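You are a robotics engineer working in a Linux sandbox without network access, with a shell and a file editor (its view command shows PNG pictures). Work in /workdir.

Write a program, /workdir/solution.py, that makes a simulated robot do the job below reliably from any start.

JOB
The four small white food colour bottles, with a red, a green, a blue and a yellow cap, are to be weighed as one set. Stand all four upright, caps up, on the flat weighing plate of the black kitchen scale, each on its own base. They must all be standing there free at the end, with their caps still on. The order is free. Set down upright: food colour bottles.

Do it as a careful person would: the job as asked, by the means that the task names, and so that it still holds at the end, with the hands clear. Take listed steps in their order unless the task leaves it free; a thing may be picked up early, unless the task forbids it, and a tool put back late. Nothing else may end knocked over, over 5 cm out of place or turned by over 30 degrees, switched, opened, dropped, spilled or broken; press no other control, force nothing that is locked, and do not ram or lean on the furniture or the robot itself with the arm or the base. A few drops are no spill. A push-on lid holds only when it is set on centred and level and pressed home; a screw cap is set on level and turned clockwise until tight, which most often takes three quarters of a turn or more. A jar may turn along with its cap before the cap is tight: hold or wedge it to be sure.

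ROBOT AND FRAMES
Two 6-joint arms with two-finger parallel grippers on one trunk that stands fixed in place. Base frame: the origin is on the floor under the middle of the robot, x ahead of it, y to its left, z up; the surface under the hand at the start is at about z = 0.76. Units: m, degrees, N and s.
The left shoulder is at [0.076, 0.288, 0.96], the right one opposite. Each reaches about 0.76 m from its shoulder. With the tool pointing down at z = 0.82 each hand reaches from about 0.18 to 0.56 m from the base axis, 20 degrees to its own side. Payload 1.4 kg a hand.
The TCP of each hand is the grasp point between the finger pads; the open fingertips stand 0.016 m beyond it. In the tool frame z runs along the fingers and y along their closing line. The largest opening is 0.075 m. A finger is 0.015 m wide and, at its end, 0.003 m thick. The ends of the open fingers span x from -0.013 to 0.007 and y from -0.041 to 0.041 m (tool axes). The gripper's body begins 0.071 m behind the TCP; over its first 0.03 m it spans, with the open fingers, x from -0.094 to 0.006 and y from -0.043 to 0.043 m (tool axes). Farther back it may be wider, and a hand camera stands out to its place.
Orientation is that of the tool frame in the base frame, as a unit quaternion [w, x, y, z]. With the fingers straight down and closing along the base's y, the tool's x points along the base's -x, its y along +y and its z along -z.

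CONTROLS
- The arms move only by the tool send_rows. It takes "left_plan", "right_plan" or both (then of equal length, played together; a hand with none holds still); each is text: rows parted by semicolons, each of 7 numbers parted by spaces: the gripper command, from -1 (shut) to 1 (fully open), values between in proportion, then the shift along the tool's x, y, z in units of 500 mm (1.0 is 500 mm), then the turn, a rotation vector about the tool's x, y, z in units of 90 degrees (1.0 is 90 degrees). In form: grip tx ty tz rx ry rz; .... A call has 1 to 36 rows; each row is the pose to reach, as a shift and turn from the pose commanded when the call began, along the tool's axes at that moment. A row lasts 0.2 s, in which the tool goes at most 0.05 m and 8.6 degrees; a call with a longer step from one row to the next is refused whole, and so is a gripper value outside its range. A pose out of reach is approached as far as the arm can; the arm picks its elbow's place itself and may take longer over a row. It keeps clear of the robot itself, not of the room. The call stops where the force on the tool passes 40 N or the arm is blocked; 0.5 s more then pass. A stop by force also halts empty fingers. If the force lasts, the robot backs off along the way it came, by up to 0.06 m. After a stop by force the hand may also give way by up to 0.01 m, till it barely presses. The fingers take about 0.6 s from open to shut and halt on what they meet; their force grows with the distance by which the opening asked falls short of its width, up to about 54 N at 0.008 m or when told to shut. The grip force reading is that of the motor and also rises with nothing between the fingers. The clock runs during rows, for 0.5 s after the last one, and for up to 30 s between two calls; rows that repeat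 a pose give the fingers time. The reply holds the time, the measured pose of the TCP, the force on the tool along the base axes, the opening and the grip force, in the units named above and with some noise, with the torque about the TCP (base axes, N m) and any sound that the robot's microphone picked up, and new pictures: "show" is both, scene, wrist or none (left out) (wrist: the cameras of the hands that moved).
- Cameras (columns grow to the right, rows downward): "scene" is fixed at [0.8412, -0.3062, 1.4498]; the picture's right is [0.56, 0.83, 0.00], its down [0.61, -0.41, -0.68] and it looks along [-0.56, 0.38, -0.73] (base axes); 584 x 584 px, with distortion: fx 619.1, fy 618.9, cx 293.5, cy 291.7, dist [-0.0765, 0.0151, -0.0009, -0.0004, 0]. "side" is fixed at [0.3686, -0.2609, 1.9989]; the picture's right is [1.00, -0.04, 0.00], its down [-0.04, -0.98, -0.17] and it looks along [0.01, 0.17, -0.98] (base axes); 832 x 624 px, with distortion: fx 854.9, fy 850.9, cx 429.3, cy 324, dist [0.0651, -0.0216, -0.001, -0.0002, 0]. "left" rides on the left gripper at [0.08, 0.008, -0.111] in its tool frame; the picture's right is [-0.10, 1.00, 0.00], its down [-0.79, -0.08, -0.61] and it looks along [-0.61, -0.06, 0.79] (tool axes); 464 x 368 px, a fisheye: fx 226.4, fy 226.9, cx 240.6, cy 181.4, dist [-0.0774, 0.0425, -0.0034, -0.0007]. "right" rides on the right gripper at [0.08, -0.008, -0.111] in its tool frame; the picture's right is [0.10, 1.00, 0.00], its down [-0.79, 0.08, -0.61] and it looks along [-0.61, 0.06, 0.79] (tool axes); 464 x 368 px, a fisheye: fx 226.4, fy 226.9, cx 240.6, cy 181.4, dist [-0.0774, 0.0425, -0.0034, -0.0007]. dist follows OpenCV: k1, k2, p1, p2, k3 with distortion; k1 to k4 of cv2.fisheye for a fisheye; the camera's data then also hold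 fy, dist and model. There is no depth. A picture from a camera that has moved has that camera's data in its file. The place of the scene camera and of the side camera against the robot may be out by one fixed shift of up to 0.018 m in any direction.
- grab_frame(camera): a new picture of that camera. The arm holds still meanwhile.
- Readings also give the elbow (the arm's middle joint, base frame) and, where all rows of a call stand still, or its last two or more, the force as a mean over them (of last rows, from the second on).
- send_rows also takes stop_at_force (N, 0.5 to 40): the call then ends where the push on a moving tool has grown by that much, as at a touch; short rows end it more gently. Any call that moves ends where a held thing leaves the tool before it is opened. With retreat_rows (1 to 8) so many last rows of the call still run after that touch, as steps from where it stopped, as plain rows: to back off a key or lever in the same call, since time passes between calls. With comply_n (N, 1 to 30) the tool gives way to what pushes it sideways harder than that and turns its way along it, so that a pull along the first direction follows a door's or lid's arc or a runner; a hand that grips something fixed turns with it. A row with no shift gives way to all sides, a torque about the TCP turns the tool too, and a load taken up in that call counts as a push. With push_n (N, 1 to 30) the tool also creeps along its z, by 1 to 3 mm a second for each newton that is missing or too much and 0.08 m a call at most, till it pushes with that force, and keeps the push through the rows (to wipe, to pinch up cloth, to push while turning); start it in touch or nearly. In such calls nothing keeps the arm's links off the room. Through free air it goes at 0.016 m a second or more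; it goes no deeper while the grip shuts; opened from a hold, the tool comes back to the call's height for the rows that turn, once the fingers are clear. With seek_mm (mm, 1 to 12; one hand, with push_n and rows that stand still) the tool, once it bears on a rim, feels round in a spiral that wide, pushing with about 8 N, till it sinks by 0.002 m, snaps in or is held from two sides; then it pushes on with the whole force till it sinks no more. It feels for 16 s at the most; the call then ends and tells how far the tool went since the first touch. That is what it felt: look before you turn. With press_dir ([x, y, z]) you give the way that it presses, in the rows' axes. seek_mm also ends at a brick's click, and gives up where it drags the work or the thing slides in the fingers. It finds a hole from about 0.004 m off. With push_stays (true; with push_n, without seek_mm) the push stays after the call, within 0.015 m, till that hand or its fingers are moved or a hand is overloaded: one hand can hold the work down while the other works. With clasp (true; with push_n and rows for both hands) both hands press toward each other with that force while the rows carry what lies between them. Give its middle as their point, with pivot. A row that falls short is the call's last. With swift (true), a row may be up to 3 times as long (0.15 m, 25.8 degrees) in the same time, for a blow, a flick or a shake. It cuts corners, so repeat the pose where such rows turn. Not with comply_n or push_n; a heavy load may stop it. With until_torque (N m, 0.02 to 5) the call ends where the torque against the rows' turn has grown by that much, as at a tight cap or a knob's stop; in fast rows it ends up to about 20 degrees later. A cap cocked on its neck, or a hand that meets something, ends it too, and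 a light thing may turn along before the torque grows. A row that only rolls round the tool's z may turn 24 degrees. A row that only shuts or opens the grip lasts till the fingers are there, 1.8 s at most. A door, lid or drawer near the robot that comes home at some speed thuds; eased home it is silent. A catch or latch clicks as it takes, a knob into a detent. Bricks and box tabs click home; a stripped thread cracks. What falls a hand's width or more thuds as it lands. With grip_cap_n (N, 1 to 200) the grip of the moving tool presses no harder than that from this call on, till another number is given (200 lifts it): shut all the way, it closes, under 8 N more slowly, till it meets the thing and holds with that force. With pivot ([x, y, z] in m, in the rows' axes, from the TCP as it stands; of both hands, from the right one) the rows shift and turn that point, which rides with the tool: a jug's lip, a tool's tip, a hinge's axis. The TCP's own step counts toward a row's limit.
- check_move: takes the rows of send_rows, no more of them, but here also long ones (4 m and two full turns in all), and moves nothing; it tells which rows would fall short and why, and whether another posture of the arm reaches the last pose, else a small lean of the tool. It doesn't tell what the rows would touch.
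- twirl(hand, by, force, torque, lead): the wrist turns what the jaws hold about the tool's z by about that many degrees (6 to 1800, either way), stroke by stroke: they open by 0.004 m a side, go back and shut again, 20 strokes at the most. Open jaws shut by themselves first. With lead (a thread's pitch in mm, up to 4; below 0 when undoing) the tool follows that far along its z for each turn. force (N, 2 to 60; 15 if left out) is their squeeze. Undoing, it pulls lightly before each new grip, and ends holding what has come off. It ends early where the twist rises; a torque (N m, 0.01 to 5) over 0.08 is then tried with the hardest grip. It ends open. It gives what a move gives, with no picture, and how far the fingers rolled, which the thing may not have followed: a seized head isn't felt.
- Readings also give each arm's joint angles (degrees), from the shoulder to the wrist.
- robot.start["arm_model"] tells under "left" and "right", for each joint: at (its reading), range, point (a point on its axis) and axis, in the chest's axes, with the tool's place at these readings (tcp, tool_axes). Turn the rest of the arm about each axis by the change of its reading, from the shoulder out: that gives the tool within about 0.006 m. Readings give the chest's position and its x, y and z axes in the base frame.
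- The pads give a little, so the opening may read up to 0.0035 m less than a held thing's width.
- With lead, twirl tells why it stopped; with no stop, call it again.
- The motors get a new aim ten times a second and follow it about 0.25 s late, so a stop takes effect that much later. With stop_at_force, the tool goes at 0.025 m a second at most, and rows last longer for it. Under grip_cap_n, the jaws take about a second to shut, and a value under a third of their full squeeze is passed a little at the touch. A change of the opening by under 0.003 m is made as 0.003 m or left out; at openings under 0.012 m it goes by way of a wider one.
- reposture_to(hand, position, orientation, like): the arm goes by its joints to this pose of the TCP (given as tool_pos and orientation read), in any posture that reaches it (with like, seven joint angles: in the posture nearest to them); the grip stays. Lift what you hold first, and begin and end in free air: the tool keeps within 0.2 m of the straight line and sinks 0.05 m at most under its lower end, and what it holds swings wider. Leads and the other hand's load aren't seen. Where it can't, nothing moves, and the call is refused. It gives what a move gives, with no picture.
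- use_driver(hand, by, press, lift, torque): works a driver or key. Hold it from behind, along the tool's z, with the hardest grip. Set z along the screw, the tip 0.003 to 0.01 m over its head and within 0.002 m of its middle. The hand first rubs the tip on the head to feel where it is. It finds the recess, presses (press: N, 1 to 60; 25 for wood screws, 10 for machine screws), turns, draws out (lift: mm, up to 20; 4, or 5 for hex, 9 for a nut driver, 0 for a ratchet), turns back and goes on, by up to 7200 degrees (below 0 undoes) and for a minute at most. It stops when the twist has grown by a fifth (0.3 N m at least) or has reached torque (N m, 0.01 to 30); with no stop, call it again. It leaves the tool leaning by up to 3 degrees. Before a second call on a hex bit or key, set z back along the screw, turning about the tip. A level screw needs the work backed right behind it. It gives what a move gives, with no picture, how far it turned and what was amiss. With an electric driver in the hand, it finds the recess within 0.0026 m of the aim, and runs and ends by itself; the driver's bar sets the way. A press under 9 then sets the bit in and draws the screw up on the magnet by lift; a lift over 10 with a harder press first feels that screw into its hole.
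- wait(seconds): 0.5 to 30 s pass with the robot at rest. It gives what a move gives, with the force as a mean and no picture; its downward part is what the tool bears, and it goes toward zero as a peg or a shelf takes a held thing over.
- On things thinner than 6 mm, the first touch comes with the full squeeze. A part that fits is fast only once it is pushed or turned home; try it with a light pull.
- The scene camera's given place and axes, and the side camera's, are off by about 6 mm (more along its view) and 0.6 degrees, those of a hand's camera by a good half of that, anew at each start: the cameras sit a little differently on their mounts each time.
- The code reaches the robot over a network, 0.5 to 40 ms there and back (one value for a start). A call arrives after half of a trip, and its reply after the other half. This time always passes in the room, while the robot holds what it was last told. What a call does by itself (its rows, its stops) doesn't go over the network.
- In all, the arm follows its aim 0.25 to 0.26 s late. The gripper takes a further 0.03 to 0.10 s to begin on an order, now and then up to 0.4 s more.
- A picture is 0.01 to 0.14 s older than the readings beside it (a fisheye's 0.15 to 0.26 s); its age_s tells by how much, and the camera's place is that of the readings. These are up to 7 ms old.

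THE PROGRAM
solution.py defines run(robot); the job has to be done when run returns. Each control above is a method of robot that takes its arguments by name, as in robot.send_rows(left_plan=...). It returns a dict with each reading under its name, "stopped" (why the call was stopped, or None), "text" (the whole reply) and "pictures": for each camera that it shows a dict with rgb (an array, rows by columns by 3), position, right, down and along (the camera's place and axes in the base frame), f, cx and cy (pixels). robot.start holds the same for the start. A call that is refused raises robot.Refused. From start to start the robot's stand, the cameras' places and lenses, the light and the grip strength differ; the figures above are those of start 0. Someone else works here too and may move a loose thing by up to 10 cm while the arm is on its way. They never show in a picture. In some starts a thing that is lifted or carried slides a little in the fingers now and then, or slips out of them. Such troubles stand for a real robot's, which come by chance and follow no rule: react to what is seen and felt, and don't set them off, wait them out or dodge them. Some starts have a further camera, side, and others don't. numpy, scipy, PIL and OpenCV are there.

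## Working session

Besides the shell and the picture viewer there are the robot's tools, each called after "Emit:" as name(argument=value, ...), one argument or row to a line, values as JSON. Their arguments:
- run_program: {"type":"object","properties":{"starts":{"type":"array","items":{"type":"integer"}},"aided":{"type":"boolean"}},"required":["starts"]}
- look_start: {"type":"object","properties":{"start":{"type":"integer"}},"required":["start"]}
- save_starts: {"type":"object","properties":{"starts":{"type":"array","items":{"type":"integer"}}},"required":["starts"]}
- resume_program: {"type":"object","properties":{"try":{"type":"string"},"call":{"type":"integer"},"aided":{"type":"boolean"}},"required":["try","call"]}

Start 0 reads:
clock: 0.0
left_tool_pos: [0.3252, 0.0829, 0.9477]
left_orientation: [0.004, -0.001, 1.0, 0.001]
left_contact_force: [0.2, 0.6, 0.4]
left_wrist_torque: [0.02, 0.01, 0.04]
left_width: 0.075
left_gripper_force: 0.0
left_joint angles: [35.2, 23.4, 0.0, 83.5, 72.9, 90.4, 35.3]
left_elbow: [0.1622, 0.228, 1.202]
right_tool_pos: [0.2775, -0.1847, 1.0128]
right_orientation: [-0.001, 0.0, 1.0, 0.003]
right_contact_force: [-0.6, 0.8, -0.6]
right_wrist_torque: [0.0, 0.01, -0.02]
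right_width: 0.075
right_gripper_force: 0.0
right_joint angles: [23.6, 3.2, 0.0, 93.8, 82.8, 89.6, 23.6]
right_elbow: [0.092, -0.2862, 1.224]
chest position: [-0.0, 0.0, 0.9601]
chest axes: [[1.0, -0.0002, 0.0], [0.0002, 1.0, 0.0], [0.0, 0.0, 1.0]]
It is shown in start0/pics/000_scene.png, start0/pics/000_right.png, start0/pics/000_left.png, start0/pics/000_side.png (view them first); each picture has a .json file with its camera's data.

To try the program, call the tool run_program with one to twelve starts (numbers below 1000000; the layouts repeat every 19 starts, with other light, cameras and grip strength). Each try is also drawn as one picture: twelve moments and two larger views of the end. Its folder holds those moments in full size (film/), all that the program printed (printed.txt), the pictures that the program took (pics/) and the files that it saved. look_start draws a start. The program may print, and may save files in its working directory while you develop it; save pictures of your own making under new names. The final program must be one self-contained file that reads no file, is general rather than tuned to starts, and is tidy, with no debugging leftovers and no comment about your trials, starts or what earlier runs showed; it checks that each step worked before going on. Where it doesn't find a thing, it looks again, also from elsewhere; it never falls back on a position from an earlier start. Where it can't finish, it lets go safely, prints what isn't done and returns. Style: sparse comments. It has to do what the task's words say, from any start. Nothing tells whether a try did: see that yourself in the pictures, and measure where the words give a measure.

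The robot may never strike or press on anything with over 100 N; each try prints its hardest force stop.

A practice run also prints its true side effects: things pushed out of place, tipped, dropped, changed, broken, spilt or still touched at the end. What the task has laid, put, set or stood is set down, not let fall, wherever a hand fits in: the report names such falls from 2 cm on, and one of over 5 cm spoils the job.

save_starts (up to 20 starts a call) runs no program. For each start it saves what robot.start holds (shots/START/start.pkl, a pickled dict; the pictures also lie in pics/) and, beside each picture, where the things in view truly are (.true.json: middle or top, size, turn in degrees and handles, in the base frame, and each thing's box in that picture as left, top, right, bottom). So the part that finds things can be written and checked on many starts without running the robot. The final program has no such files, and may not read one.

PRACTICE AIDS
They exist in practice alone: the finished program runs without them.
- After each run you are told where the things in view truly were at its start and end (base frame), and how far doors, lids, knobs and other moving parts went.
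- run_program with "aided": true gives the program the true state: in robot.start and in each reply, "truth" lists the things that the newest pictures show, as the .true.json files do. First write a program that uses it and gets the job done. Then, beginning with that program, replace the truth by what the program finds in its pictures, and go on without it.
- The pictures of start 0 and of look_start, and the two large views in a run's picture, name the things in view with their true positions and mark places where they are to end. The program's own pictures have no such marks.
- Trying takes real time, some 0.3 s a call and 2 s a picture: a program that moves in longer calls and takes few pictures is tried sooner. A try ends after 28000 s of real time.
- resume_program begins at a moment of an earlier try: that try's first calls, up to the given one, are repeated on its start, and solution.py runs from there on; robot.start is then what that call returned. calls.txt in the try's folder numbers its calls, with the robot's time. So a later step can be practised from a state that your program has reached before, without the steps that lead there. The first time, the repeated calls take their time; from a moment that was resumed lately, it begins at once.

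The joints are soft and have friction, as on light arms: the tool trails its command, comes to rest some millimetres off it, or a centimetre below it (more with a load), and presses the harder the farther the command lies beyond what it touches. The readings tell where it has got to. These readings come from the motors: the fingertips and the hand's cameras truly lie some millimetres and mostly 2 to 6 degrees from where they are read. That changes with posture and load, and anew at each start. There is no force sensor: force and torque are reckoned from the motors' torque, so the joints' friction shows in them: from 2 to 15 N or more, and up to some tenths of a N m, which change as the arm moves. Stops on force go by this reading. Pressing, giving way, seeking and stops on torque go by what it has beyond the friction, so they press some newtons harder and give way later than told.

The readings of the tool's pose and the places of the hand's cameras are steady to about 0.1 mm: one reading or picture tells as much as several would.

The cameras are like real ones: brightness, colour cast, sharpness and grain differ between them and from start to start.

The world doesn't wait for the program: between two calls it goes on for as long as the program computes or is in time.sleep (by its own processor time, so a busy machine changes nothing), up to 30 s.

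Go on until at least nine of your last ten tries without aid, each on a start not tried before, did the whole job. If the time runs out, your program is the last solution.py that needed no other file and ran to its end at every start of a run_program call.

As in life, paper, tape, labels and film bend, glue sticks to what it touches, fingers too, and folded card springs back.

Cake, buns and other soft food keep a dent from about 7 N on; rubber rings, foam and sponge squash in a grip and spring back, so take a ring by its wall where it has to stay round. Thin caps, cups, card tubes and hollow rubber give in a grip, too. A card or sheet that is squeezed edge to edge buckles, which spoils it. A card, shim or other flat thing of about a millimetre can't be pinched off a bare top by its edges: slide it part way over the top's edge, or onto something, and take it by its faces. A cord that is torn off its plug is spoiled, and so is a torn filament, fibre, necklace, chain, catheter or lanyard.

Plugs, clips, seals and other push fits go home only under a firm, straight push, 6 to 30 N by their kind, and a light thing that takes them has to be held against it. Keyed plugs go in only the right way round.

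```bash
cd /workdir; ls -laR . | head -50; cat start0/pics/*.json; nproc; free -g; python3 -V; python3 -c "import cv2, scipy, numpy; print(cv2.__version__, scipy.__version__, numpy.__version__)"; pip list 2>/dev/null
```

```text
.:
total 16
drwxr-xr-x  4 agent agent 4096 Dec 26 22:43 .
drwxr-xr-x 22 root  root  4096 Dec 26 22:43 ..
drwxr-xr-x  2 agent agent 4096 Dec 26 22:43 pics
drwxr-xr-x  3 agent agent 4096 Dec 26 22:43 start0

./pics:
total 8
drwxr-xr-x 2 agent agent 4096 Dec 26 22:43 .
drwxr-xr-x 4 agent agent 4096 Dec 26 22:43 ..

./start0:
total 12
drwxr-xr-x 3 agent agent 4096 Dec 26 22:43 .
drwxr-xr-x 4 agent agent 4096 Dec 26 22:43 ..
drwxr-xr-x 2 agent agent 4096 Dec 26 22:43 pics

./start0/pics:
total 1600
drwxr-xr-x 2 agent agent   4096 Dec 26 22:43 .
drwxr-xr-x 3 agent agent   4096 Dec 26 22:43 ..
-rw-r--r-- 1 agent agent    277 Jan  1  1970 000_left.json
-rw-r--r-- 1 agent agent 254226 Jan  1  1970 000_left.png
-rw-r--r-- 1 agent agent    277 Jan  1  1970 000_right.json
-rw-r--r-- 1 agent agent 244501 Jan  1  1970 000_right.png
-rw-r--r-- 1 agent agent    278 Jan  1  1970 000_scene.json
-rw-r--r-- 1 agent agent 466511 Jan  1  1970 000_scene.png
-rw-r--r-- 1 agent agent    277 Jan  1  1970 000_side.json
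-rw-r--r-- 1 agent agent 642460 Jan  1  1970 000_side.png
{"position": [0.2436, 0.0908, 1.0586], "right": [0.0967, 0.9953, 0.0044], "down": [0.7827, -0.0788, 0.6174], "along": [0.6149, -0.0562, -0.7866], "f": 226.4, "cx": 240.6, "cy": 181.4, "fy": 226.9, "dist": [-0.0774, 0.0425, -0.0034, -0.0007], "model": "fisheye", "age_s": 0.194}{"position": [0.1971, -0.1934, 1.1247], "right": [-0.0966, 0.9953, 0.0085], "down": [0.7875, 0.0711, 0.6121], "along": [0.6086, 0.0658, -0.7907], "f": 226.4, "cx": 240.6, "cy": 181.4, "fy": 226.9, "dist": [-0.0774, 0.0425, -0.0034, -0.0007], "model": "fisheye", "age_s": 0.219}{"position": [0.8412, -0.3062, 1.4498], "right": [0.5615, 0.8275, 0.0], "down": [0.6071, -0.4119, -0.6796], "along": [-0.5623, 0.3816, -0.7336], "f": 619.1, "cx": 293.5, "cy": 291.7, "fy": 618.9, "dist": [-0.0765, 0.0151, -0.0009, -0.0004, 0], "model": "radial", "age_s": 0.121}{"position": [0.3686, -0.2609, 1.9989], "right": [0.9992, -0.0398, 0.0], "down": [-0.0392, -0.9838, -0.1749], "along": [0.007, 0.1748, -0.9846], "f": 854.9, "cx": 429.3, "cy": 324.0, "fy": 850.9, "dist": [0.0651, -0.0216, -0.001, -0.0002, 0], "model": "radial", "age_s": 0.059}2
               total        used        free      shared  buff/cache   available
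Mem:               3           0           3           0           0           3
Swap:              0           0           0
Python 3.13.15
4.12.0 1.16.1 2.3.5
```

View /workdir/start0/pics/000_scene.png

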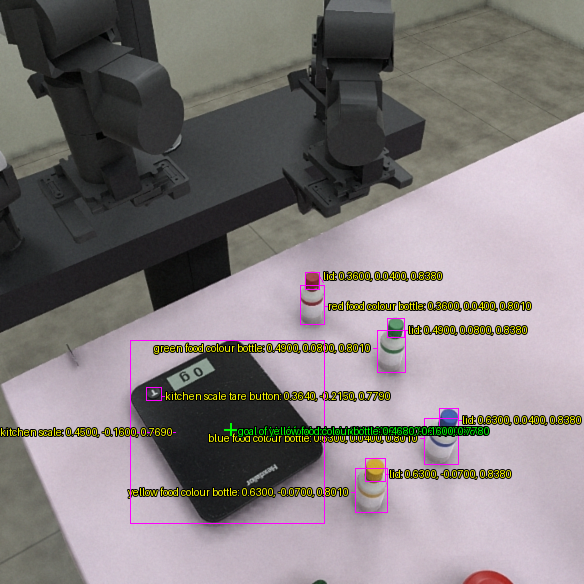

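View /workdir/start0/pics/000_side.png

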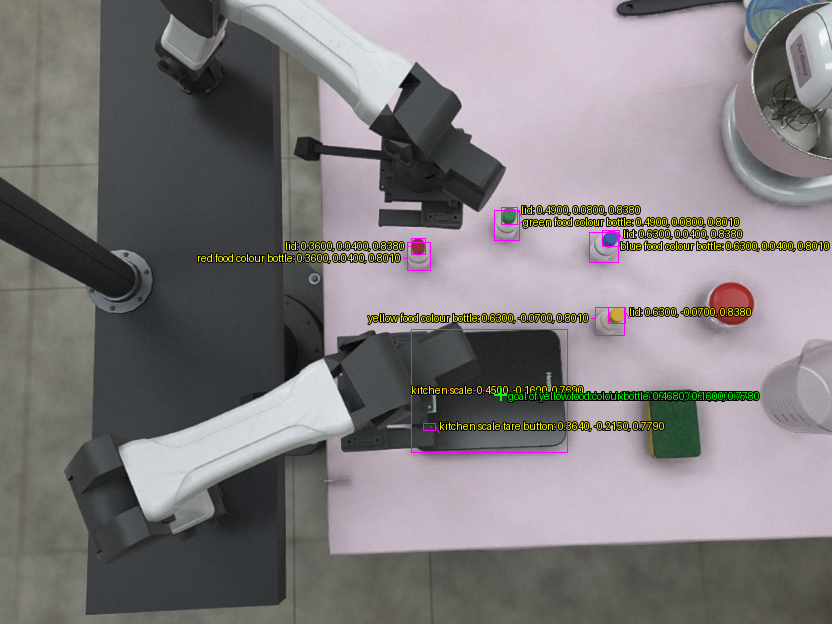

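View /workdir/start0/pics/000_left.png

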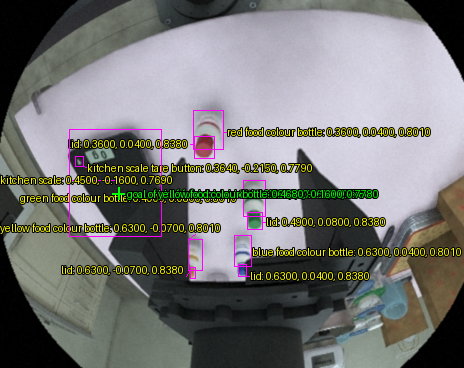

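View /workdir/start0/pics/000_right.png

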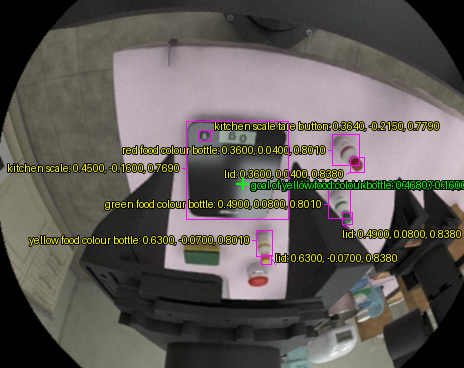

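Emit:
save_starts(
  starts=[0,1,2,3,4,5,6,7,8,9,10,11,12,13,14,15,16,17,18],
)

```text
shots/0: start.pkl, pics/000_scene.true.json, pics/000_right.true.json, pics/000_left.true.json, pics/000_side.true.json
shots/1: start.pkl, pics/000_scene.true.json, pics/000_right.true.json, pics/000_left.true.json, pics/000_side.true.json
shots/2: start.pkl, pics/000_scene.true.json, pics/000_right.true.json, pics/000_left.true.json, pics/000_side.true.json
shots/3: start.pkl, pics/000_scene.true.json, pics/000_right.true.json, pics/000_left.true.json, pics/000_side.true.json
shots/4: start.pkl, pics/000_scene.true.json, pics/000_right.true.json, pics/000_left.true.json, pics/000_side.true.json
shots/5: start.pkl, pics/000_scene.true.json, pics/000_right.true.json, pics/000_left.true.json, pics/000_side.true.json
shots/6: start.pkl, pics/000_scene.true.json, pics/000_right.true.json, pics/000_left.true.json, pics/000_side.true.json
shots/7: start.pkl, pics/000_scene.true.json, pics/000_right.true.json, pics/000_left.true.json, pics/000_side.true.json
shots/8: start.pkl, pics/000_scene.true.json, pics/000_right.true.json, pics/000_left.true.json, pics/000_side.true.json
shots/9: start.pkl, pics/000_scene.true.json, pics/000_right.true.json, pics/000_left.true.json, pics/000_side.true.json
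shots/10: start.pkl, pics/000_scene.true.json, pics/000_right.true.json, pics/000_left.true.json, pics/000_side.true.json
shots/11: start.pkl, pics/000_scene.true.json, pics/000_right.true.json, pics/000_left.true.json, pics/000_side.true.json
shots/12: start.pkl, pics/000_scene.true.json, pics/000_right.true.json, pics/000_left.true.json, pics/000_side.true.json
shots/13: start.pkl, pics/000_scene.true.json, pics/000_right.true.json, pics/000_left.true.json, pics/000_side.true.json
shots/14: start.pkl, pics/000_scene.true.json, pics/000_right.true.json, pics/000_left.true.json, pics/000_side.true.json
shots/15: start.pkl, pics/000_scene.true.json, pics/000_right.true.json, pics/000_left.true.json, pics/000_side.true.json
shots/16: start.pkl, pics/000_scene.true.json, pics/000_right.true.json, pics/000_left.true.json, pics/000_side.true.json
shots/17: start.pkl, pics/000_scene.true.json, pics/000_right.true.json, pics/000_left.true.json, pics/000_side.true.json
shots/18: start.pkl, pics/000_scene.true.json, pics/000_right.true.json, pics/000_left.true.json, pics/000_side.true.json
```

```bash
cd /workdir; ls shots/0 shots/0/pics; for f in shots/0/pics/*.true.json; do echo $f; cat $f; echo; done; python3 -c "
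import pickle
s=pickle.load(open('shots/0/start.pkl','rb'))
for k,v in s.items():
    if k=='pictures':
        for c,p in v.items(): print(c,{a:(b.shape if hasattr(b,'shape') else b) for a,b in p.items()})
    else: print(k,repr(v))
"
```

```text
shots/0:
pics
start.pkl

shots/0/pics:
000_left.json
000_left.png
000_left.true.json
000_right.json
000_right.png
000_right.true.json
000_scene.json
000_scene.png
000_scene.true.json
000_side.json
000_side.png
000_side.true.json
shots/0/pics/000_left.true.json
{"time_s": 0.0, "things": [{"name": "red food colour bottle", "centre": [0.36, 0.04, 0.801], "size": [0.032, 0.032, 0.083], "yaw": -90.0, "tilt": 0, "foot_top_z": [0.76, 0.843], "box": [193, 110, 223, 149]}, {"name": "kitchen scale pan", "top": [0.468, -0.16, 0.778], "size": [0.146, 0.14], "yaw": -90.0}, {"name": "green food colour bottle", "centre": [0.49, 0.08, 0.801], "size": [0.032, 0.032, 0.083], "yaw": -90.0, "tilt": 0, "foot_top_z": [0.76, 0.843], "box": [243, 180, 265, 216]}, {"name": "blue food colour bottle", "centre": [0.63, 0.04, 0.801], "size": [0.032, 0.032, 0.083], "yaw": -90.0, "tilt": 0, "foot_top_z": [0.76, 0.843], "box": [234, 235, 251, 266]}, {"name": "yellow food colour bottle", "centre": [0.63, -0.07, 0.801], "size": [0.032, 0.032, 0.083], "yaw": -90.0, "tilt": 0, "foot_top_z": [0.76, 0.843], "box": [188, 239, 202, 270]}, {"name": "lid", "centre": [0.36, 0.04, 0.838], "size": [0.02, 0.02, 0.016], "yaw": -90.0, "tilt": 0, "foot_top_z": [0.83, 0.846], "box": [194, 136, 214, 158]}, {"name": "lid", "centre": [0.49, 0.08, 0.838], "size": [0.02, 0.02, 0.016], "yaw": -90.0, "tilt": 0, "foot_top_z": [0.83, 0.846], "box": [247, 212, 262, 229]}, {"name": "kitchen scale tare button", "centre": [0.364, -0.215, 0.779], "handles": [[0.364, -0.215, 0.781]], "moves":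 "slides", "axis": [0.0, 0.0, -1.0], "now": -0.0, "shut_open": [0.0, 0.002], "box": [75, 156, 83, 166]}, {"name": "kitchen scale", "centre": [0.45, -0.16, 0.769], "size": [0.17, 0.22, 0.018], "yaw": -90.0, "tilt": 0, "foot_top_z": [0.76, 0.778], "box": [69, 129, 161, 236]}, {"name": "lid", "centre": [0.63, 0.04, 0.838], "size": [0.02, 0.02, 0.016], "yaw": -90.0, "tilt": 0, "foot_top_z": [0.83, 0.846], "box": [238, 264, 246, 276]}, {"name": "lid", "centre": [0.63, -0.07, 0.838], "size": [0.02, 0.02, 0.016], "yaw": -90.0, "tilt": 0, "foot_top_z": [0.83, 0.846], "box": [190, 267, 195, 278]}]}
shots/0/pics/000_right.true.json
{"time_s": 0.0, "things": [{"name": "red food colour bottle", "centre": [0.36, 0.04, 0.801], "size": [0.032, 0.032, 0.083], "yaw": -90.0, "tilt": 0, "foot_top_z": [0.76, 0.843], "box": [332, 134, 359, 165]}, {"name": "kitchen scale pan", "top": [0.468, -0.16, 0.778], "size": [0.146, 0.14], "yaw": -90.0}, {"name": "green food colour bottle", "centre": [0.49, 0.08, 0.801], "size": [0.032, 0.032, 0.083], "yaw": -90.0, "tilt": 0, "foot_top_z": [0.76, 0.843], "box": [328, 189, 350, 218]}, {"name": "blue food colour bottle", "centre": [0.63, 0.04, 0.801], "size": [0.032, 0.032, 0.083], "yaw": -90.0, "tilt": 0, "foot_top_z": [0.76, 0.843]}, {"name": "yellow food colour bottle", "centre": [0.63, -0.07, 0.801], "size": [0.032, 0.032, 0.083], "yaw": -90.0, "tilt": 0, "foot_top_z": [0.76, 0.843], "box": [256, 230, 272, 256]}, {"name": "lid", "centre": [0.36, 0.04, 0.838], "size": [0.02, 0.02, 0.016], "yaw": -90.0, "tilt": 0, "foot_top_z": [0.83, 0.846], "box": [350, 157, 364, 172]}, {"name": "lid", "centre": [0.49, 0.08, 0.838], "size": [0.02, 0.02, 0.016], "yaw": -90.0, "tilt": 0, "foot_top_z": [0.83, 0.846], "box": [342, 212, 352, 224]}, {"name": "kitchen scale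 tare button", "centre": [0.364, -0.215, 0.779], "handles": [[0.364, -0.215, 0.781]], "moves": "slides", "axis": [0.0, 0.0, -1.0], "now": -0.0, "shut_open": [0.0, 0.002], "box": [199, 130, 210, 141]}, {"name": "kitchen scale", "centre": [0.45, -0.16, 0.769], "size": [0.17, 0.22, 0.018], "yaw": -90.0, "tilt": 0, "foot_top_z": [0.76, 0.778], "box": [186, 121, 288, 219]}, {"name": "lid", "centre": [0.63, 0.04, 0.838], "size": [0.02, 0.02, 0.016], "yaw": -90.0, "tilt": 0, "foot_top_z": [0.83, 0.846]}, {"name": "lid", "centre": [0.63, -0.07, 0.838], "size": [0.02, 0.02, 0.016], "yaw": -90.0, "tilt": 0, "foot_top_z": [0.83, 0.846], "box": [261, 255, 271, 264]}]}
shots/0/pics/000_scene.true.json
{"time_s": 0.0, "things": [{"name": "red food colour bottle", "centre": [0.36, 0.04, 0.801], "size": [0.032, 0.032, 0.083], "yaw": -90.0, "tilt": 0, "foot_top_z": [0.76, 0.843], "box": [300, 285, 324, 324]}, {"name": "kitchen scale pan", "top": [0.468, -0.16, 0.778], "size": [0.146, 0.14], "yaw": -90.0}, {"name": "green food colour bottle", "centre": [0.49, 0.08, 0.801], "size": [0.032, 0.032, 0.083], "yaw": -90.0, "tilt": 0, "foot_top_z": [0.76, 0.843], "box": [377, 330, 405, 372]}, {"name": "blue food colour bottle", "centre": [0.63, 0.04, 0.801], "size": [0.032, 0.032, 0.083], "yaw": -90.0, "tilt": 0, "foot_top_z": [0.76, 0.843], "box": [424, 418, 458, 464]}, {"name": "yellow food colour bottle", "centre": [0.63, -0.07, 0.801], "size": [0.032, 0.032, 0.083], "yaw": -90.0, "tilt": 0, "foot_top_z": [0.76, 0.843], "box": [355, 468, 387, 512]}, {"name": "lid", "centre": [0.36, 0.04, 0.838], "size": [0.02, 0.02, 0.016], "yaw": -90.0, "tilt": 0, "foot_top_z": [0.83, 0.846], "box": [305, 272, 319, 289]}, {"name": "lid", "centre": [0.49, 0.08, 0.838], "size": [0.02, 0.02, 0.016], "yaw": -90.0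, "tilt": 0, "foot_top_z": [0.83, 0.846], "box": [387, 318, 404, 337]}, {"name": "kitchen scale tare button", "centre": [0.364, -0.215, 0.779], "handles": [[0.364, -0.215, 0.781]], "moves": "slides", "axis": [0.0, 0.0, -1.0], "now": -0.0, "shut_open": [0.0, 0.002], "box": [146, 387, 161, 400]}, {"name": "kitchen scale", "centre": [0.45, -0.16, 0.769], "size": [0.17, 0.22, 0.018], "yaw": -90.0, "tilt": 0, "foot_top_z": [0.76, 0.778], "box": [130, 340, 324, 523]}, {"name": "lid", "centre": [0.63, 0.04, 0.838], "size": [0.02, 0.02, 0.016], "yaw": -90.0, "tilt": 0, "foot_top_z": [0.83, 0.846], "box": [439, 408, 458, 430]}, {"name": "lid", "centre": [0.63, -0.07, 0.838], "size": [0.02, 0.02, 0.016], "yaw": -90.0, "tilt": 0, "foot_top_z": [0.83, 0.846], "box": [365, 458, 385, 481]}]}
shots/0/pics/000_side.true.json
{"time_s": 0.0, "things": [{"name": "red food colour bottle", "centre": [0.36, 0.04, 0.801], "size": [0.032, 0.032, 0.083], "yaw": -90.0, "tilt": 0, "foot_top_z": [0.76, 0.843], "box": [407, 242, 430, 270]}, {"name": "kitchen scale pan", "top": [0.468, -0.16, 0.778], "size": [0.146, 0.14], "yaw": -90.0}, {"name": "green food colour bottle", "centre": [0.49, 0.08, 0.801], "size": [0.032, 0.032, 0.083], "yaw": -90.0, "tilt": 0, "foot_top_z": [0.76, 0.843], "box": [494, 210, 519, 240]}, {"name": "blue food colour bottle", "centre": [0.63, 0.04, 0.801], "size": [0.032, 0.032, 0.083], "yaw": -90.0, "tilt": 0, "foot_top_z": [0.76, 0.843], "box": [589, 232, 618, 262]}, {"name": "yellow food colour bottle", "centre": [0.63, -0.07, 0.801], "size": [0.032, 0.032, 0.083], "yaw": -90.0, "tilt": 0, "foot_top_z": [0.76, 0.843], "box": [595, 307, 624, 335]}, {"name": "lid", "centre": [0.36, 0.04, 0.838], "size": [0.02, 0.02, 0.016], "yaw": -90.0, "tilt": 0, "foot_top_z": [0.83, 0.846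], "box": [411, 238, 425, 254]}, {"name": "lid", "centre": [0.49, 0.08, 0.838], "size": [0.02, 0.02, 0.016], "yaw": -90.0, "tilt": 0, "foot_top_z": [0.83, 0.846], "box": [501, 207, 517, 224]}, {"name": "kitchen scale tare button", "centre": [0.364, -0.215, 0.779], "handles": [[0.364, -0.215, 0.781]], "moves": "slides", "axis": [0.0, 0.0, -1.0], "now": -0.0, "shut_open": [0.0, 0.002], "box": [423, 423, 435, 430]}, {"name": "kitchen scale", "centre": [0.45, -0.16, 0.769], "size": [0.17, 0.22, 0.018], "yaw": -90.0, "tilt": 0, "foot_top_z": [0.76, 0.778], "box": [411, 329, 567, 452]}, {"name": "lid", "centre": [0.63, 0.04, 0.838], "size": [0.02, 0.02, 0.016], "yaw": -90.0, "tilt": 0, "foot_top_z": [0.83, 0.846], "box": [602, 230, 619, 246]}, {"name": "lid", "centre": [0.63, -0.07, 0.838], "size": [0.02, 0.02, 0.016], "yaw": -90.0, "tilt": 0, "foot_top_z": [0.83, 0.846], "box": [608, 307, 625, 323]}]}
stopped None
text 'clock: 0.0\nleft_tool_pos: [0.3252, 0.0829, 0.9477]\nleft_orientation: [0.004, -0.001, 1.0, 0.001]\nleft_contact_force: [0.2, 0.6, 0.4]\nleft_wrist_torque: [0.02, 0.01, 0.04]\nleft_width: 0.075\nleft_gripper_force: 0.0\nleft_joint angles: [35.2, 23.4, 0.0, 83.5, 72.9, 90.4, 35.3]\nleft_elbow: [0.1622, 0.228, 1.202]\nright_tool_pos: [0.2775, -0.1847, 1.0128]\nright_orientation: [-0.001, 0.0, 1.0, 0.003]\nright_contact_force: [-0.6, 0.8, -0.6]\nright_wrist_torque: [0.0, 0.01, -0.02]\nright_width: 0.075\nright_gripper_force: 0.0\nright_joint angles: [23.6, 3.2, 0.0, 93.8, 82.8, 89.6, 23.6]\nright_elbow: [0.092, -0.2862, 1.224]\nchest position: [-0.0, 0.0, 0.9601]\nchest axes: [[1.0, -0.0002, 0.0], [0.0002, 1.0, 0.0], [0.0, 0.0, 1.0]]'
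clock 0.0
left_tool_pos [0.3252, 0.0829, 0.9477]
left_orientation [0.004, -0.001, 1.0, 0.001]
left_contact_force [0.2, 0.6, 0.4]
left_wrist_torque [0.02, 0.01, 0.04]
left_width 0.075
left_gripper_force 0.0
left_joint angles [35.2, 23.4, 0.0, 83.5, 72.9, 90.4, 35.3]
left_elbow [0.1622, 0.228, 1.202]
right_tool_pos [0.2775, -0.1847, 1.0128]
right_orientation [-0.001, 0.0, 1.0, 0.003]
right_contact_force [-0.6, 0.8, -0.6]
right_wrist_torque [0.0, 0.01, -0.02]
right_width 0.075
right_gripper_force 0.0
right_joint angles [23.6, 3.2, 0.0, 93.8, 82.8, 89.6, 23.6]
right_elbow [0.092, -0.2862, 1.224]
chest position [-0.0, 0.0, 0.9601]
chest axes [[1.0, -0.0002, 0.0], [0.0002, 1.0, 0.0], [0.0, 0.0, 1.0]]
scene {'position': (3,), 'right': (3,), 'down': (3,), 'along': (3,), 'f': 619.1, 'cx': 293.5, 'cy': 291.7, 'fy': 618.9, 'dist': (5,), 'model': 'radial', 'age_s': 0.121, 'rgb': (584, 584, 3)}
right {'position': (3,), 'right': (3,), 'down': (3,), 'along': (3,), 'f': 226.4, 'cx': 240.6, 'cy': 181.4, 'fy': 226.9, 'dist': (4,), 'model': 'fisheye', 'age_s': 0.219, 'rgb': (368, 464, 3)}
left {'position': (3,), 'right': (3,), 'down': (3,), 'along': (3,), 'f': 226.4, 'cx': 240.6, 'cy': 181.4, 'fy': 226.9, 'dist': (4,), 'model': 'fisheye', 'age_s': 0.194, 'rgb': (368, 464, 3)}
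side {'position': (3,), 'right': (3,), 'down': (3,), 'along': (3,), 'f': 854.9, 'cx': 429.3, 'cy': 324.0, 'fy': 850.9, 'dist': (5,), 'model': 'radial', 'age_s': 0.059, 'rgb': (624, 832, 3)}
arm_model {'left': {'at': [35.23, 23.4, 0.0, 83.5, 72.85, 90.35, 35.33], 'range': [[-148.0, 173.0], [-88.0, 118.0], [0.0, 0.0], [2.0, 175.0], [-88.0, 88.0], [2.0, 178.0], [-118.0, 118.0]], 'point': [[0.06, 0.3, -0.0409], [0.0763, 0.2884, 0.0], [0.0763, 0.2884, 0.0], [0.162, 0.228, 0.2423], [0.3677, 0.0827, 0.2284], [0.4003, 0.0597, 0.1546], [0.3682, 0.0826, 0.1191]], 'axis': [[0.0, 0.0, -1.0], [0.5768, 0.8169, 0.0], [0.0, 0.0, 0.0], [0.5768, 0.8169, 0.0], [0.5768, 0.8169, 0.0], [0.8169, -0.5768, 0.0042], [-0.007, -0.0026, 1.0]], 'slides': [False, False, False, False, False, False, False], 'tcp': [0.3251, 0.0829, -0.0122], 'tool_axes': [[-1.0, -0.0018, -0.007], [-0.0018, 1.0, 0.0026], [0.007, 0.0026, -1.0]]}, 'right': {'at': [23.55, 3.21, 0.0, 93.85, 82.82, 89.58, 23.57], 'range': [[-148.0, 173.0], [-88.0, 118.0], [0.0, 0.0], [2.0, 175.0], [-88.0, 88.0], [2.0, 178.0], [-118.0, 118.0]], 'point': [[0.06, -0.3, -0.0409], [0.0783, -0.292, 0.0], [0.0783, -0.292, 0.0], [0.0919, -0.2861, 0.2636], [0.3215, -0.186, 0.293], [0.3579, -0.1701, 0.2191], [0.3217, -0.1857, 0.1837]], 'axis': [[0.0, 0.0, 1.0], [-0.3996, 0.9167, 0.0], [0.0, 0.0, 0.0], [-0.3996, 0.9167, 0.0], [-0.3996, 0.9167, 0.0], [-0.9167, -0.3996, -0.0021], [-0.001, 0.0076, -1.0]], 'slides': [False, False, False, False, False, False, False], 'tcp': [0.2775, -0.1847, 0.0528], 'tool_axes': [[-1.0, 0.0002, 0.001], [0.0002, 1.0, 0.0076], [-0.001, 0.0076, -1.0]]}}
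```

```bash
cd /workdir; mkdir -p tools view; cat > tools/summ.py <<'E'
import json,glob,pickle,sys,os
for s in sorted(int(x) for x in os.listdir('shots')):
    if len(sys.argv)>1 and str(s) not in sys.argv[1:]: continue
    st=pickle.load(open(f'shots/{s}/start.pkl','rb'))
    th={}
    for f in glob.glob(f'shots/{s}/pics/*.true.json'):
        for t in json.load(open(f))['things']:
            if t['name']!='lid': th[t['name']]=t
    print('==',s,list(st['pictures']),'L',st['left_tool_pos'],'R',st['right_tool_pos'],'chest',st['chest position'], 'scene',st['pictures']['scene']['position'])
    for n,t in sorted(th.items()):
        print('   ',n,t.get('centre',t.get('top')),t.get('size'),t.get('yaw'),t.get('tilt'),t.get('foot_top_z'))
E
python3 tools/summ.py
python3 - <<'E'
import cv2,numpy as np
for cam,w,h in (('scene',390,390),('side',416,312)):
    ims=[]
    for s in range(19):
        im=cv2.imread(f'shots/{s}/pics/000_{cam}.png'); im=cv2.resize(im,(w,h),interpolation=cv2.INTER_AREA); cv2.putText(im,str(s),(5,20),0,.7,(0,255,255),2); ims.append(im)
    ims.append(ims[0]*0)
    cv2.imwrite(f'view/all_{cam}.png',np.vstack([np.hstack(ims[i*5:i*5+5]) for i in range(4)]))
E
```

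```text
== 0 ['scene', 'right', 'left', 'side'] L [0.3252, 0.0829, 0.9477] R [0.2775, -0.1847, 1.0128] chest [-0.0, 0.0, 0.9601] scene [ 0.8412 -0.3062  1.4498]
    blue food colour bottle [0.63, 0.04, 0.801] [0.032, 0.032, 0.083] -90.0 0 [0.76, 0.843]
    green food colour bottle [0.49, 0.08, 0.801] [0.032, 0.032, 0.083] -90.0 0 [0.76, 0.843]
    kitchen scale [0.45, -0.16, 0.769] [0.17, 0.22, 0.018] -90.0 0 [0.76, 0.778]
    kitchen scale pan [0.468, -0.16, 0.778] [0.146, 0.14] -90.0 None None
    kitchen scale tare button [0.364, -0.215, 0.779] None None None None
    red food colour bottle [0.36, 0.04, 0.801] [0.032, 0.032, 0.083] -90.0 0 [0.76, 0.843]
    yellow food colour bottle [0.63, -0.07, 0.801] [0.032, 0.032, 0.083] -90.0 0 [0.76, 0.843]
== 1 ['scene', 'right', 'left', 'side'] L [0.2664, 0.0595, 0.9765] R [0.3243, -0.226, 0.9477] chest [-0.0002, -0.0, 0.96] scene [0.7828 0.7065 1.4559]
    blue food colour bottle [0.53, -0.01, 0.801] [0.032, 0.032, 0.083] -90.0 0 [0.76, 0.843]
    dial [0.699, -0.105, 0.808] None None None None
    green food colour bottle [0.39, 0.03, 0.801] [0.032, 0.032, 0.083] -90.0 0 [0.76, 0.843]
    kitchen scale [0.35, -0.21, 0.769] [0.17, 0.22, 0.018] -90.0 0 [0.76, 0.778]
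    kitchen scale pan [0.368, -0.21, 0.778] [0.146, 0.14] -90.0 None None
    kitchen scale tare button [0.264, -0.265, 0.779] None None None None
    kitchen timer [0.699, -0.105, 0.777] [0.062, 0.062, 0.034] -90.0 0 [0.76, 0.794]
    red food colour bottle [0.26, -0.01, 0.801] [0.032, 0.032, 0.083] -90.0 0 [0.76, 0.843]
    sponge [0.61, -0.27, 0.776] None None None None
    yellow food colour bottle [0.53, -0.12, 0.801] [0.032, 0.032, 0.083] -90.0 0 [0.76, 0.843]
== 2 ['scene', 'right', 'left', 'side'] L [0.3263, 0.0708, 0.9484] R [0.3633, -0.2186, 0.9742] chest [-0.0001, -0.0001, 0.9602] scene [ 0.8075 -0.3405  1.4183]
    blue food colour bottle [0.58, 0.04, 0.801] [0.032, 0.032, 0.083] -90.0 0 [0.76, 0.843]
    dial [0.749, -0.055, 0.808] None None None None
    green food colour bottle [0.44, 0.08, 0.801] [0.032, 0.032, 0.083] -90.0 0 [0.76, 0.843]
    kitchen scale [0.4, -0.16, 0.769] [0.17, 0.22, 0.018] -90.0 0 [0.76, 0.778]
    kitchen scale pan [0.418, -0.16, 0.778] [0.146, 0.14] -90.0 None None
    kitchen scale tare button [0.314, -0.215, 0.779] None None None None
    red food colour bottle [0.31, 0.04, 0.801] [0.032, 0.032, 0.083] -90.0 0 [0.76, 0.843]
    sponge [0.66, -0.22, 0.776] None None None None
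    yellow food colour bottle [0.58, -0.07, 0.801] [0.032, 0.032, 0.083] -90.0 0 [0.76, 0.843]
== 3 ['scene', 'right', 'left', 'side'] L [0.3155, 0.1035, 0.9856] R [0.2834, -0.1766, 1.011] chest [-0.0, 0.0, 0.9601] scene [0.8757 0.5776 1.647 ]
    blue food colour bottle [0.63, 0.04, 0.801] [0.032, 0.032, 0.083] -90.0 0 [0.76, 0.843]
    green food colour bottle [0.49, 0.08, 0.801] [0.032, 0.032, 0.083] -90.0 0 [0.76, 0.843]
    kitchen scale [0.45, -0.16, 0.769] [0.17, 0.22, 0.018] -90.0 0 [0.76, 0.778]
    kitchen scale pan [0.468, -0.16, 0.778] [0.146, 0.14] -90.0 None None
    kitchen scale tare button [0.364, -0.215, 0.779] None None None None
    red food colour bottle [0.36, 0.04, 0.801] [0.032, 0.032, 0.083] -90.0 0 [0.76, 0.843]
    yellow food colour bottle [0.63, -0.07, 0.801] [0.032, 0.032, 0.083] -90.0 0 [0.76, 0.843]
== 4 ['scene', 'right', 'left', 'side'] L [0.2712, 0.0389, 0.9482] R [0.3111, -0.2411, 1.0172] chest [-0.0, -0.0, 0.96] scene [ 0.7258 -0.2453  1.5185]
    blue food colour bottle [0.53, -0.01, 0.801] [0.032, 0.032, 0.083] -90.0 0 [0.76, 0.843]
    green food colour bottle [0.39, 0.03, 0.801] [0.032, 0.032, 0.083] -90.0 0 [0.76, 0.843]
    kitchen scale [0.35, -0.21, 0.769] [0.17, 0.22, 0.018] -90.0 0 [0.76, 0.778]
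    kitchen scale pan [0.368, -0.21, 0.778] [0.146, 0.14] -90.0 None None
    kitchen scale tare button [0.264, -0.265, 0.779] None None None None
    red food colour bottle [0.26, -0.01, 0.801] [0.032, 0.032, 0.083] -90.0 0 [0.76, 0.843]
    sponge [0.61, -0.27, 0.776] None None None None
    yellow food colour bottle [0.53, -0.12, 0.801] [0.032, 0.032, 0.083] -90.0 0 [0.76, 0.843]
== 5 ['scene', 'right', 'left', 'side'] L [0.3157, 0.1039, 0.9472] R [0.2886, -0.1695, 1.0067] chest [0.0, -0.0, 0.96] scene [ 0.5602 -0.6195  1.3584]
    blue food colour bottle [0.58, 0.04, 0.801] [0.032, 0.032, 0.083] -90.0 0 [0.76, 0.843]
    green food colour bottle [0.44, 0.08, 0.801] [0.032, 0.032, 0.083] -90.0 0 [0.76, 0.843]
    kitchen scale [0.4, -0.16, 0.769] [0.17, 0.22, 0.018] -90.0 0 [0.76, 0.778]
    kitchen scale pan [0.418, -0.16, 0.778] [0.146, 0.14] -90.0 None None
    kitchen scale tare button [0.314, -0.215, 0.779] None None None None
    red food colour bottle [0.31, 0.04, 0.801] [0.032, 0.032, 0.083] -90.0 0 [0.76, 0.843]
    sponge [0.66, -0.22, 0.776] None None None None
    yellow food colour bottle [0.58, -0.07, 0.801] [0.032, 0.032, 0.083] -90.0 0 [0.76, 0.843]
== 6 ['scene', 'right', 'left', 'side'] L [0.3082, 0.1229, 0.9989] R [0.291, -0.1637, 0.9853] chest [0.0, 0.0001, 0.9599] scene [0.8115 0.3625 1.3422]
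    blue food colour bottle [0.63, 0.04, 0.801] [0.032, 0.032, 0.083] -90.0 0 [0.76, 0.843]
    green food colour bottle [0.49, 0.08, 0.801] [0.032, 0.032, 0.083] -90.0 0 [0.76, 0.843]
    kitchen scale [0.45, -0.16, 0.769] [0.17, 0.22, 0.018] -90.0 0 [0.76, 0.778]
    kitchen scale pan [0.468, -0.16, 0.778] [0.146, 0.14] -90.0 None None
    kitchen scale tare button [0.364, -0.215, 0.779] None None None None
    red food colour bottle [0.36, 0.04, 0.801] [0.032, 0.032, 0.083] -90.0 0 [0.76, 0.843]
    yellow food colour bottle [0.63, -0.07, 0.801] [0.032, 0.032, 0.083] -90.0 0 [0.76, 0.843]
== 7 ['scene', 'right', 'left', 'side'] L [0.2666, 0.0551, 0.9475] R [0.2755, -0.1887, 1.0177] chest [-0.0, -0.0003, 0.9599] scene [0.6726 0.1587 1.5045]
    blue food colour bottle [0.53, -0.01, 0.801] [0.032, 0.032, 0.083] -90.0 0 [0.76, 0.843]
    green food colour bottle [0.39, 0.03, 0.801] [0.032, 0.032, 0.083] -90.0 0 [0.76, 0.843]
    kitchen scale [0.35, -0.21, 0.769] [0.17, 0.22, 0.018] -90.0 0 [0.76, 0.778]
    kitchen scale pan [0.368, -0.21, 0.778] [0.146, 0.14] -90.0 None None
    kitchen scale tare button [0.264, -0.265, 0.779] None None None None
    red food colour bottle [0.26, -0.01, 0.801] [0.032, 0.032, 0.083] -90.0 0 [0.76, 0.843]
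    sponge [0.61, -0.27, 0.776] None None None None
    yellow food colour bottle [0.53, -0.12, 0.801] [0.032, 0.032, 0.083] -90.0 0 [0.76, 0.843]
== 8 ['scene', 'right', 'left', 'side'] L [0.3206, 0.0984, 0.9481] R [0.343, -0.1965, 0.9478] chest [0.0001, -0.0, 0.96] scene [0.771  0.2376 1.4321]
    blue food colour bottle [0.58, 0.04, 0.801] [0.032, 0.032, 0.083] -90.0 0 [0.76, 0.843]
    green food colour bottle [0.44, 0.08, 0.801] [0.032, 0.032, 0.083] -90.0 0 [0.76, 0.843]
    kitchen scale [0.4, -0.16, 0.769] [0.17, 0.22, 0.018] -90.0 0 [0.76, 0.778]
    kitchen scale pan [0.418, -0.16, 0.778] [0.146, 0.14] -90.0 None None
    kitchen scale tare button [0.314, -0.215, 0.779] None None None None
    red food colour bottle [0.31, 0.04, 0.801] [0.032, 0.032, 0.083] -90.0 0 [0.76, 0.843]
    sponge [0.66, -0.22, 0.776] None None None None
    yellow food colour bottle [0.58, -0.07, 0.801] [0.032, 0.032, 0.083] -90.0 0 [0.76, 0.843]
== 9 ['scene', 'right', 'left', 'side'] L [0.3657, 0.1515, 0.9485] R [0.3794, -0.1787, 0.9474] chest [0.0, 0.0, 0.96] scene [0.898  0.2605 1.3365]
    blue food colour bottle [0.63, 0.04, 0.801] [0.032, 0.032, 0.083] -90.0 0 [0.76, 0.843]
    green food colour bottle [0.49, 0.08, 0.801] [0.032, 0.032, 0.083] -90.0 0 [0.76, 0.843]
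    kitchen scale [0.45, -0.16, 0.769] [0.17, 0.22, 0.018] -90.0 0 [0.76, 0.778]
    kitchen scale pan [0.468, -0.16, 0.778] [0.146, 0.14] -90.0 None None
    kitchen scale tare button [0.364, -0.215, 0.779] None None None None
    red food colour bottle [0.36, 0.04, 0.801] [0.032, 0.032, 0.083] -90.0 0 [0.76, 0.843]
    sponge [0.71, -0.22, 0.776] None None None None
    yellow food colour bottle [0.63, -0.07, 0.801] [0.032, 0.032, 0.083] -90.0 0 [0.76, 0.843]
== 10 ['scene', 'right', 'left', 'side'] L [0.3224, 0.0917, 0.9477] R [0.3181, -0.2334, 0.9475] chest [0.0001, 0.0002, 0.96] scene [0.7875 0.2993 1.2913]
    blue food colour bottle [0.53, -0.01, 0.801] [0.032, 0.032, 0.083] -90.0 0 [0.76, 0.843]
    dial [0.699, -0.105, 0.808] None None None None
    green food colour bottle [0.39, 0.03, 0.801] [0.032, 0.032, 0.083] -90.0 0 [0.76, 0.843]
    kitchen scale [0.35, -0.21, 0.769] [0.17, 0.22, 0.018] -90.0 0 [0.76, 0.778]
    kitchen scale pan [0.368, -0.21, 0.778] [0.146, 0.14] -90.0 None None
    kitchen scale tare button [0.264, -0.265, 0.779] None None None None
    kitchen timer [0.699, -0.105, 0.777] [0.062, 0.062, 0.034] -90.0 0 [0.76, 0.794]
    red food colour bottle [0.26, -0.01, 0.801] [0.032, 0.032, 0.083] -90.0 0 [0.76, 0.843]
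    sponge [0.61, -0.27, 0.776] None None None None
    yellow food colour bottle [0.53, -0.12, 0.801] [0.032, 0.032, 0.083] -90.0 0 [0.76, 0.843]
== 11 ['scene', 'right', 'left', 'side'] L [0.3256, 0.0707, 0.9486] R [0.3325, -0.2151, 0.9472] chest [-0.0, -0.0001, 0.9601] scene [ 0.7774 -0.1693  1.5047]
    blue food colour bottle [0.58, 0.04, 0.801] [0.032, 0.032, 0.083] -90.0 0 [0.76, 0.843]
    green food colour bottle [0.44, 0.08, 0.801] [0.032, 0.032, 0.083] -90.0 0 [0.76, 0.843]
    kitchen scale [0.4, -0.16, 0.769] [0.17, 0.22, 0.018] -90.0 0 [0.76, 0.778]
    kitchen scale pan [0.418, -0.16, 0.778] [0.146, 0.14] -90.0 None None
    kitchen scale tare button [0.314, -0.215, 0.779] None None None None
    red food colour bottle [0.31, 0.04, 0.801] [0.032, 0.032, 0.083] -90.0 0 [0.76, 0.843]
    sponge [0.66, -0.22, 0.776] None None None None
    yellow food colour bottle [0.58, -0.07, 0.801] [0.032, 0.032, 0.083] -90.0 0 [0.76, 0.843]
== 12 ['scene', 'right', 'left', 'side'] L [0.3243, 0.0741, 0.9484] R [0.3056, -0.2488, 1.0152] chest [-0.0, 0.0, 0.9599] scene [ 0.6397 -0.5572  1.4006]
    blue food colour bottle [0.53, -0.01, 0.801] [0.032, 0.032, 0.083] -90.0 0 [0.76, 0.843]
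    dial [0.699, -0.105, 0.808] None None None None
    green food colour bottle [0.39, 0.03, 0.801] [0.032, 0.032, 0.083] -90.0 0 [0.76, 0.843]
    kitchen scale [0.35, -0.21, 0.769] [0.17, 0.22, 0.018] -90.0 0 [0.76, 0.778]
    kitchen scale pan [0.368, -0.21, 0.778] [0.146, 0.14] -90.0 None None
    kitchen scale tare button [0.264, -0.265, 0.779] None None None None
    kitchen timer [0.699, -0.105, 0.777] [0.062, 0.062, 0.034] -90.0 0 [0.76, 0.794]
    red food colour bottle [0.26, -0.01, 0.801] [0.032, 0.032, 0.083] -90.0 0 [0.76, 0.843]
    sponge [0.61, -0.27, 0.776] None None None None
    yellow food colour bottle [0.53, -0.12, 0.801] [0.032, 0.032, 0.083] -90.0 0 [0.76, 0.843]
== 13 ['scene', 'right', 'left', 'side'] L [0.3628, 0.1526, 0.9479] R [0.3045, -0.1393, 1.0039] chest [0.0001, -0.0002, 0.9599] scene [ 0.626  -0.6028  1.2792]
    blue food colour bottle [0.58, 0.04, 0.801] [0.032, 0.032, 0.083] -90.0 0 [0.76, 0.843]
    green food colour bottle [0.44, 0.08, 0.801] [0.032, 0.032, 0.083] -90.0 0 [0.76, 0.843]
    kitchen scale [0.4, -0.16, 0.769] [0.17, 0.22, 0.018] -90.0 0 [0.76, 0.778]
    kitchen scale pan [0.418, -0.16, 0.778] [0.146, 0.14] -90.0 None None
    kitchen scale tare button [0.314, -0.215, 0.779] None None None None
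    red food colour bottle [0.31, 0.04, 0.801] [0.032, 0.032, 0.083] -90.0 0 [0.76, 0.843]
    sponge [0.66, -0.22, 0.776] None None None None
    yellow food colour bottle [0.58, -0.07, 0.801] [0.032, 0.032, 0.083] -90.0 0 [0.76, 0.843]
== 14 ['scene', 'right', 'left', 'side'] L [0.3188, 0.1026, 0.9481] R [0.378, -0.2561, 0.9471] chest [-0.0, 0.0001, 0.9598] scene [ 0.7801 -0.3189  1.4624]
    blue food colour bottle [0.58, 0.04, 0.801] [0.032, 0.032, 0.083] -90.0 0 [0.76, 0.843]
    dial [0.749, -0.055, 0.808] None None None None
    green food colour bottle [0.44, 0.08, 0.801] [0.032, 0.032, 0.083] -90.0 0 [0.76, 0.843]
    kitchen scale [0.4, -0.16, 0.769] [0.17, 0.22, 0.018] -90.0 0 [0.76, 0.778]
    kitchen scale pan [0.418, -0.16, 0.778] [0.146, 0.14] -90.0 None None
    kitchen scale tare button [0.314, -0.215, 0.779] None None None None
    red food colour bottle [0.31, 0.04, 0.801] [0.032, 0.032, 0.083] -90.0 0 [0.76, 0.843]
    sponge [0.66, -0.22, 0.776] None None None None
    yellow food colour bottle [0.58, -0.07, 0.801] [0.032, 0.032, 0.083] -90.0 0 [0.76, 0.843]
== 15 ['scene', 'right', 'left', 'side'] L [0.2518, 0.1045, 1.0216] R [0.3043, -0.1379, 1.0159] chest [-0.0001, 0.0, 0.96] scene [0.7812 0.2515 1.4145]
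    blue food colour bottle [0.58, 0.04, 0.801] [0.032, 0.032, 0.083] -90.0 0 [0.76, 0.843]
    green food colour bottle [0.44, 0.08, 0.801] [0.032, 0.032, 0.083] -90.0 0 [0.76, 0.843]
    kitchen scale [0.4, -0.16, 0.769] [0.17, 0.22, 0.018] -90.0 0 [0.76, 0.778]
    kitchen scale pan [0.418, -0.16, 0.778] [0.146, 0.14] -90.0 None None
    kitchen scale tare button [0.314, -0.215, 0.779] None None None None
    red food colour bottle [0.31, 0.04, 0.801] [0.032, 0.032, 0.083] -90.0 0 [0.76, 0.843]
    sponge [0.66, -0.22, 0.776] None None None None
    yellow food colour bottle [0.58, -0.07, 0.801] [0.032, 0.032, 0.083] -90.0 0 [0.76, 0.843]
== 16 ['scene', 'right', 'left', 'side'] L [0.3233, 0.0871, 0.9481] R [0.3342, -0.2099, 0.9474] chest [0.0, -0.0002, 0.96] scene [ 0.7694 -0.4661  1.3648]
    blue food colour bottle [0.58, 0.04, 0.801] [0.032, 0.032, 0.083] -90.0 0 [0.76, 0.843]
    green food colour bottle [0.44, 0.08, 0.801] [0.032, 0.032, 0.083] -90.0 0 [0.76, 0.843]
    kitchen scale [0.4, -0.16, 0.769] [0.17, 0.22, 0.018] -90.0 0 [0.76, 0.778]
    kitchen scale pan [0.418, -0.16, 0.778] [0.146, 0.14] -90.0 None None
    kitchen scale tare button [0.314, -0.215, 0.779] None None None None
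    red food colour bottle [0.31, 0.04, 0.801] [0.032, 0.032, 0.083] -90.0 0 [0.76, 0.843]
    sponge [0.66, -0.22, 0.776] None None None None
    yellow food colour bottle [0.58, -0.07, 0.801] [0.032, 0.032, 0.083] -90.0 0 [0.76, 0.843]
== 17 ['scene', 'right', 'left', 'side'] L [0.2654, 0.0689, 0.9874] R [0.2924, -0.1627, 1.0119] chest [0.0, 0.0001, 0.96] scene [0.4762 0.5351 1.3237]
    blue food colour bottle [0.58, 0.04, 0.801] [0.032, 0.032, 0.083] -90.0 0 [0.76, 0.843]
    green food colour bottle [0.44, 0.08, 0.801] [0.032, 0.032, 0.083] -90.0 0 [0.76, 0.843]
    kitchen scale [0.4, -0.16, 0.769] [0.17, 0.22, 0.018] -90.0 0 [0.76, 0.778]
    kitchen scale pan [0.418, -0.16, 0.778] [0.146, 0.14] -90.0 None None
    kitchen scale tare button [0.314, -0.215, 0.779] None None None None
    red food colour bottle [0.31, 0.04, 0.801] [0.032, 0.032, 0.083] -90.0 0 [0.76, 0.843]
    sponge [0.66, -0.22, 0.776] None None None None
    yellow food colour bottle [0.58, -0.07, 0.801] [0.032, 0.032, 0.083] -90.0 0 [0.76, 0.843]
== 18 ['scene', 'right', 'left', 'side'] L [0.315, 0.1121, 0.9476] R [0.3514, -0.1776, 0.9472] chest [0.0, 0.0001, 0.96] scene [1.0491 0.528  1.4827]
    blue food colour bottle [0.58, 0.04, 0.801] [0.032, 0.032, 0.083] -90.0 0 [0.76, 0.843]
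    dial [0.749, -0.055, 0.808] None None None None
    green food colour bottle [0.44, 0.08, 0.801] [0.032, 0.032, 0.083] -90.0 0 [0.76, 0.843]
    kitchen scale [0.4, -0.16, 0.769] [0.17, 0.22, 0.018] -90.0 0 [0.76, 0.778]
    kitchen scale pan [0.418, -0.16, 0.778] [0.146, 0.14] -90.0 None None
    kitchen scale tare button [0.314, -0.215, 0.779] None None None None
    kitchen timer [0.749, -0.055, 0.777] [0.062, 0.062, 0.034] -90.0 0 [0.76, 0.794]
    red food colour bottle [0.31, 0.04, 0.801] [0.032, 0.032, 0.083] -90.0 0 [0.76, 0.843]
    sponge [0.66, -0.22, 0.776] None None None None
    yellow food colour bottle [0.58, -0.07, 0.801] [0.032, 0.032, 0.083] -90.0 0 [0.76, 0.843]
```

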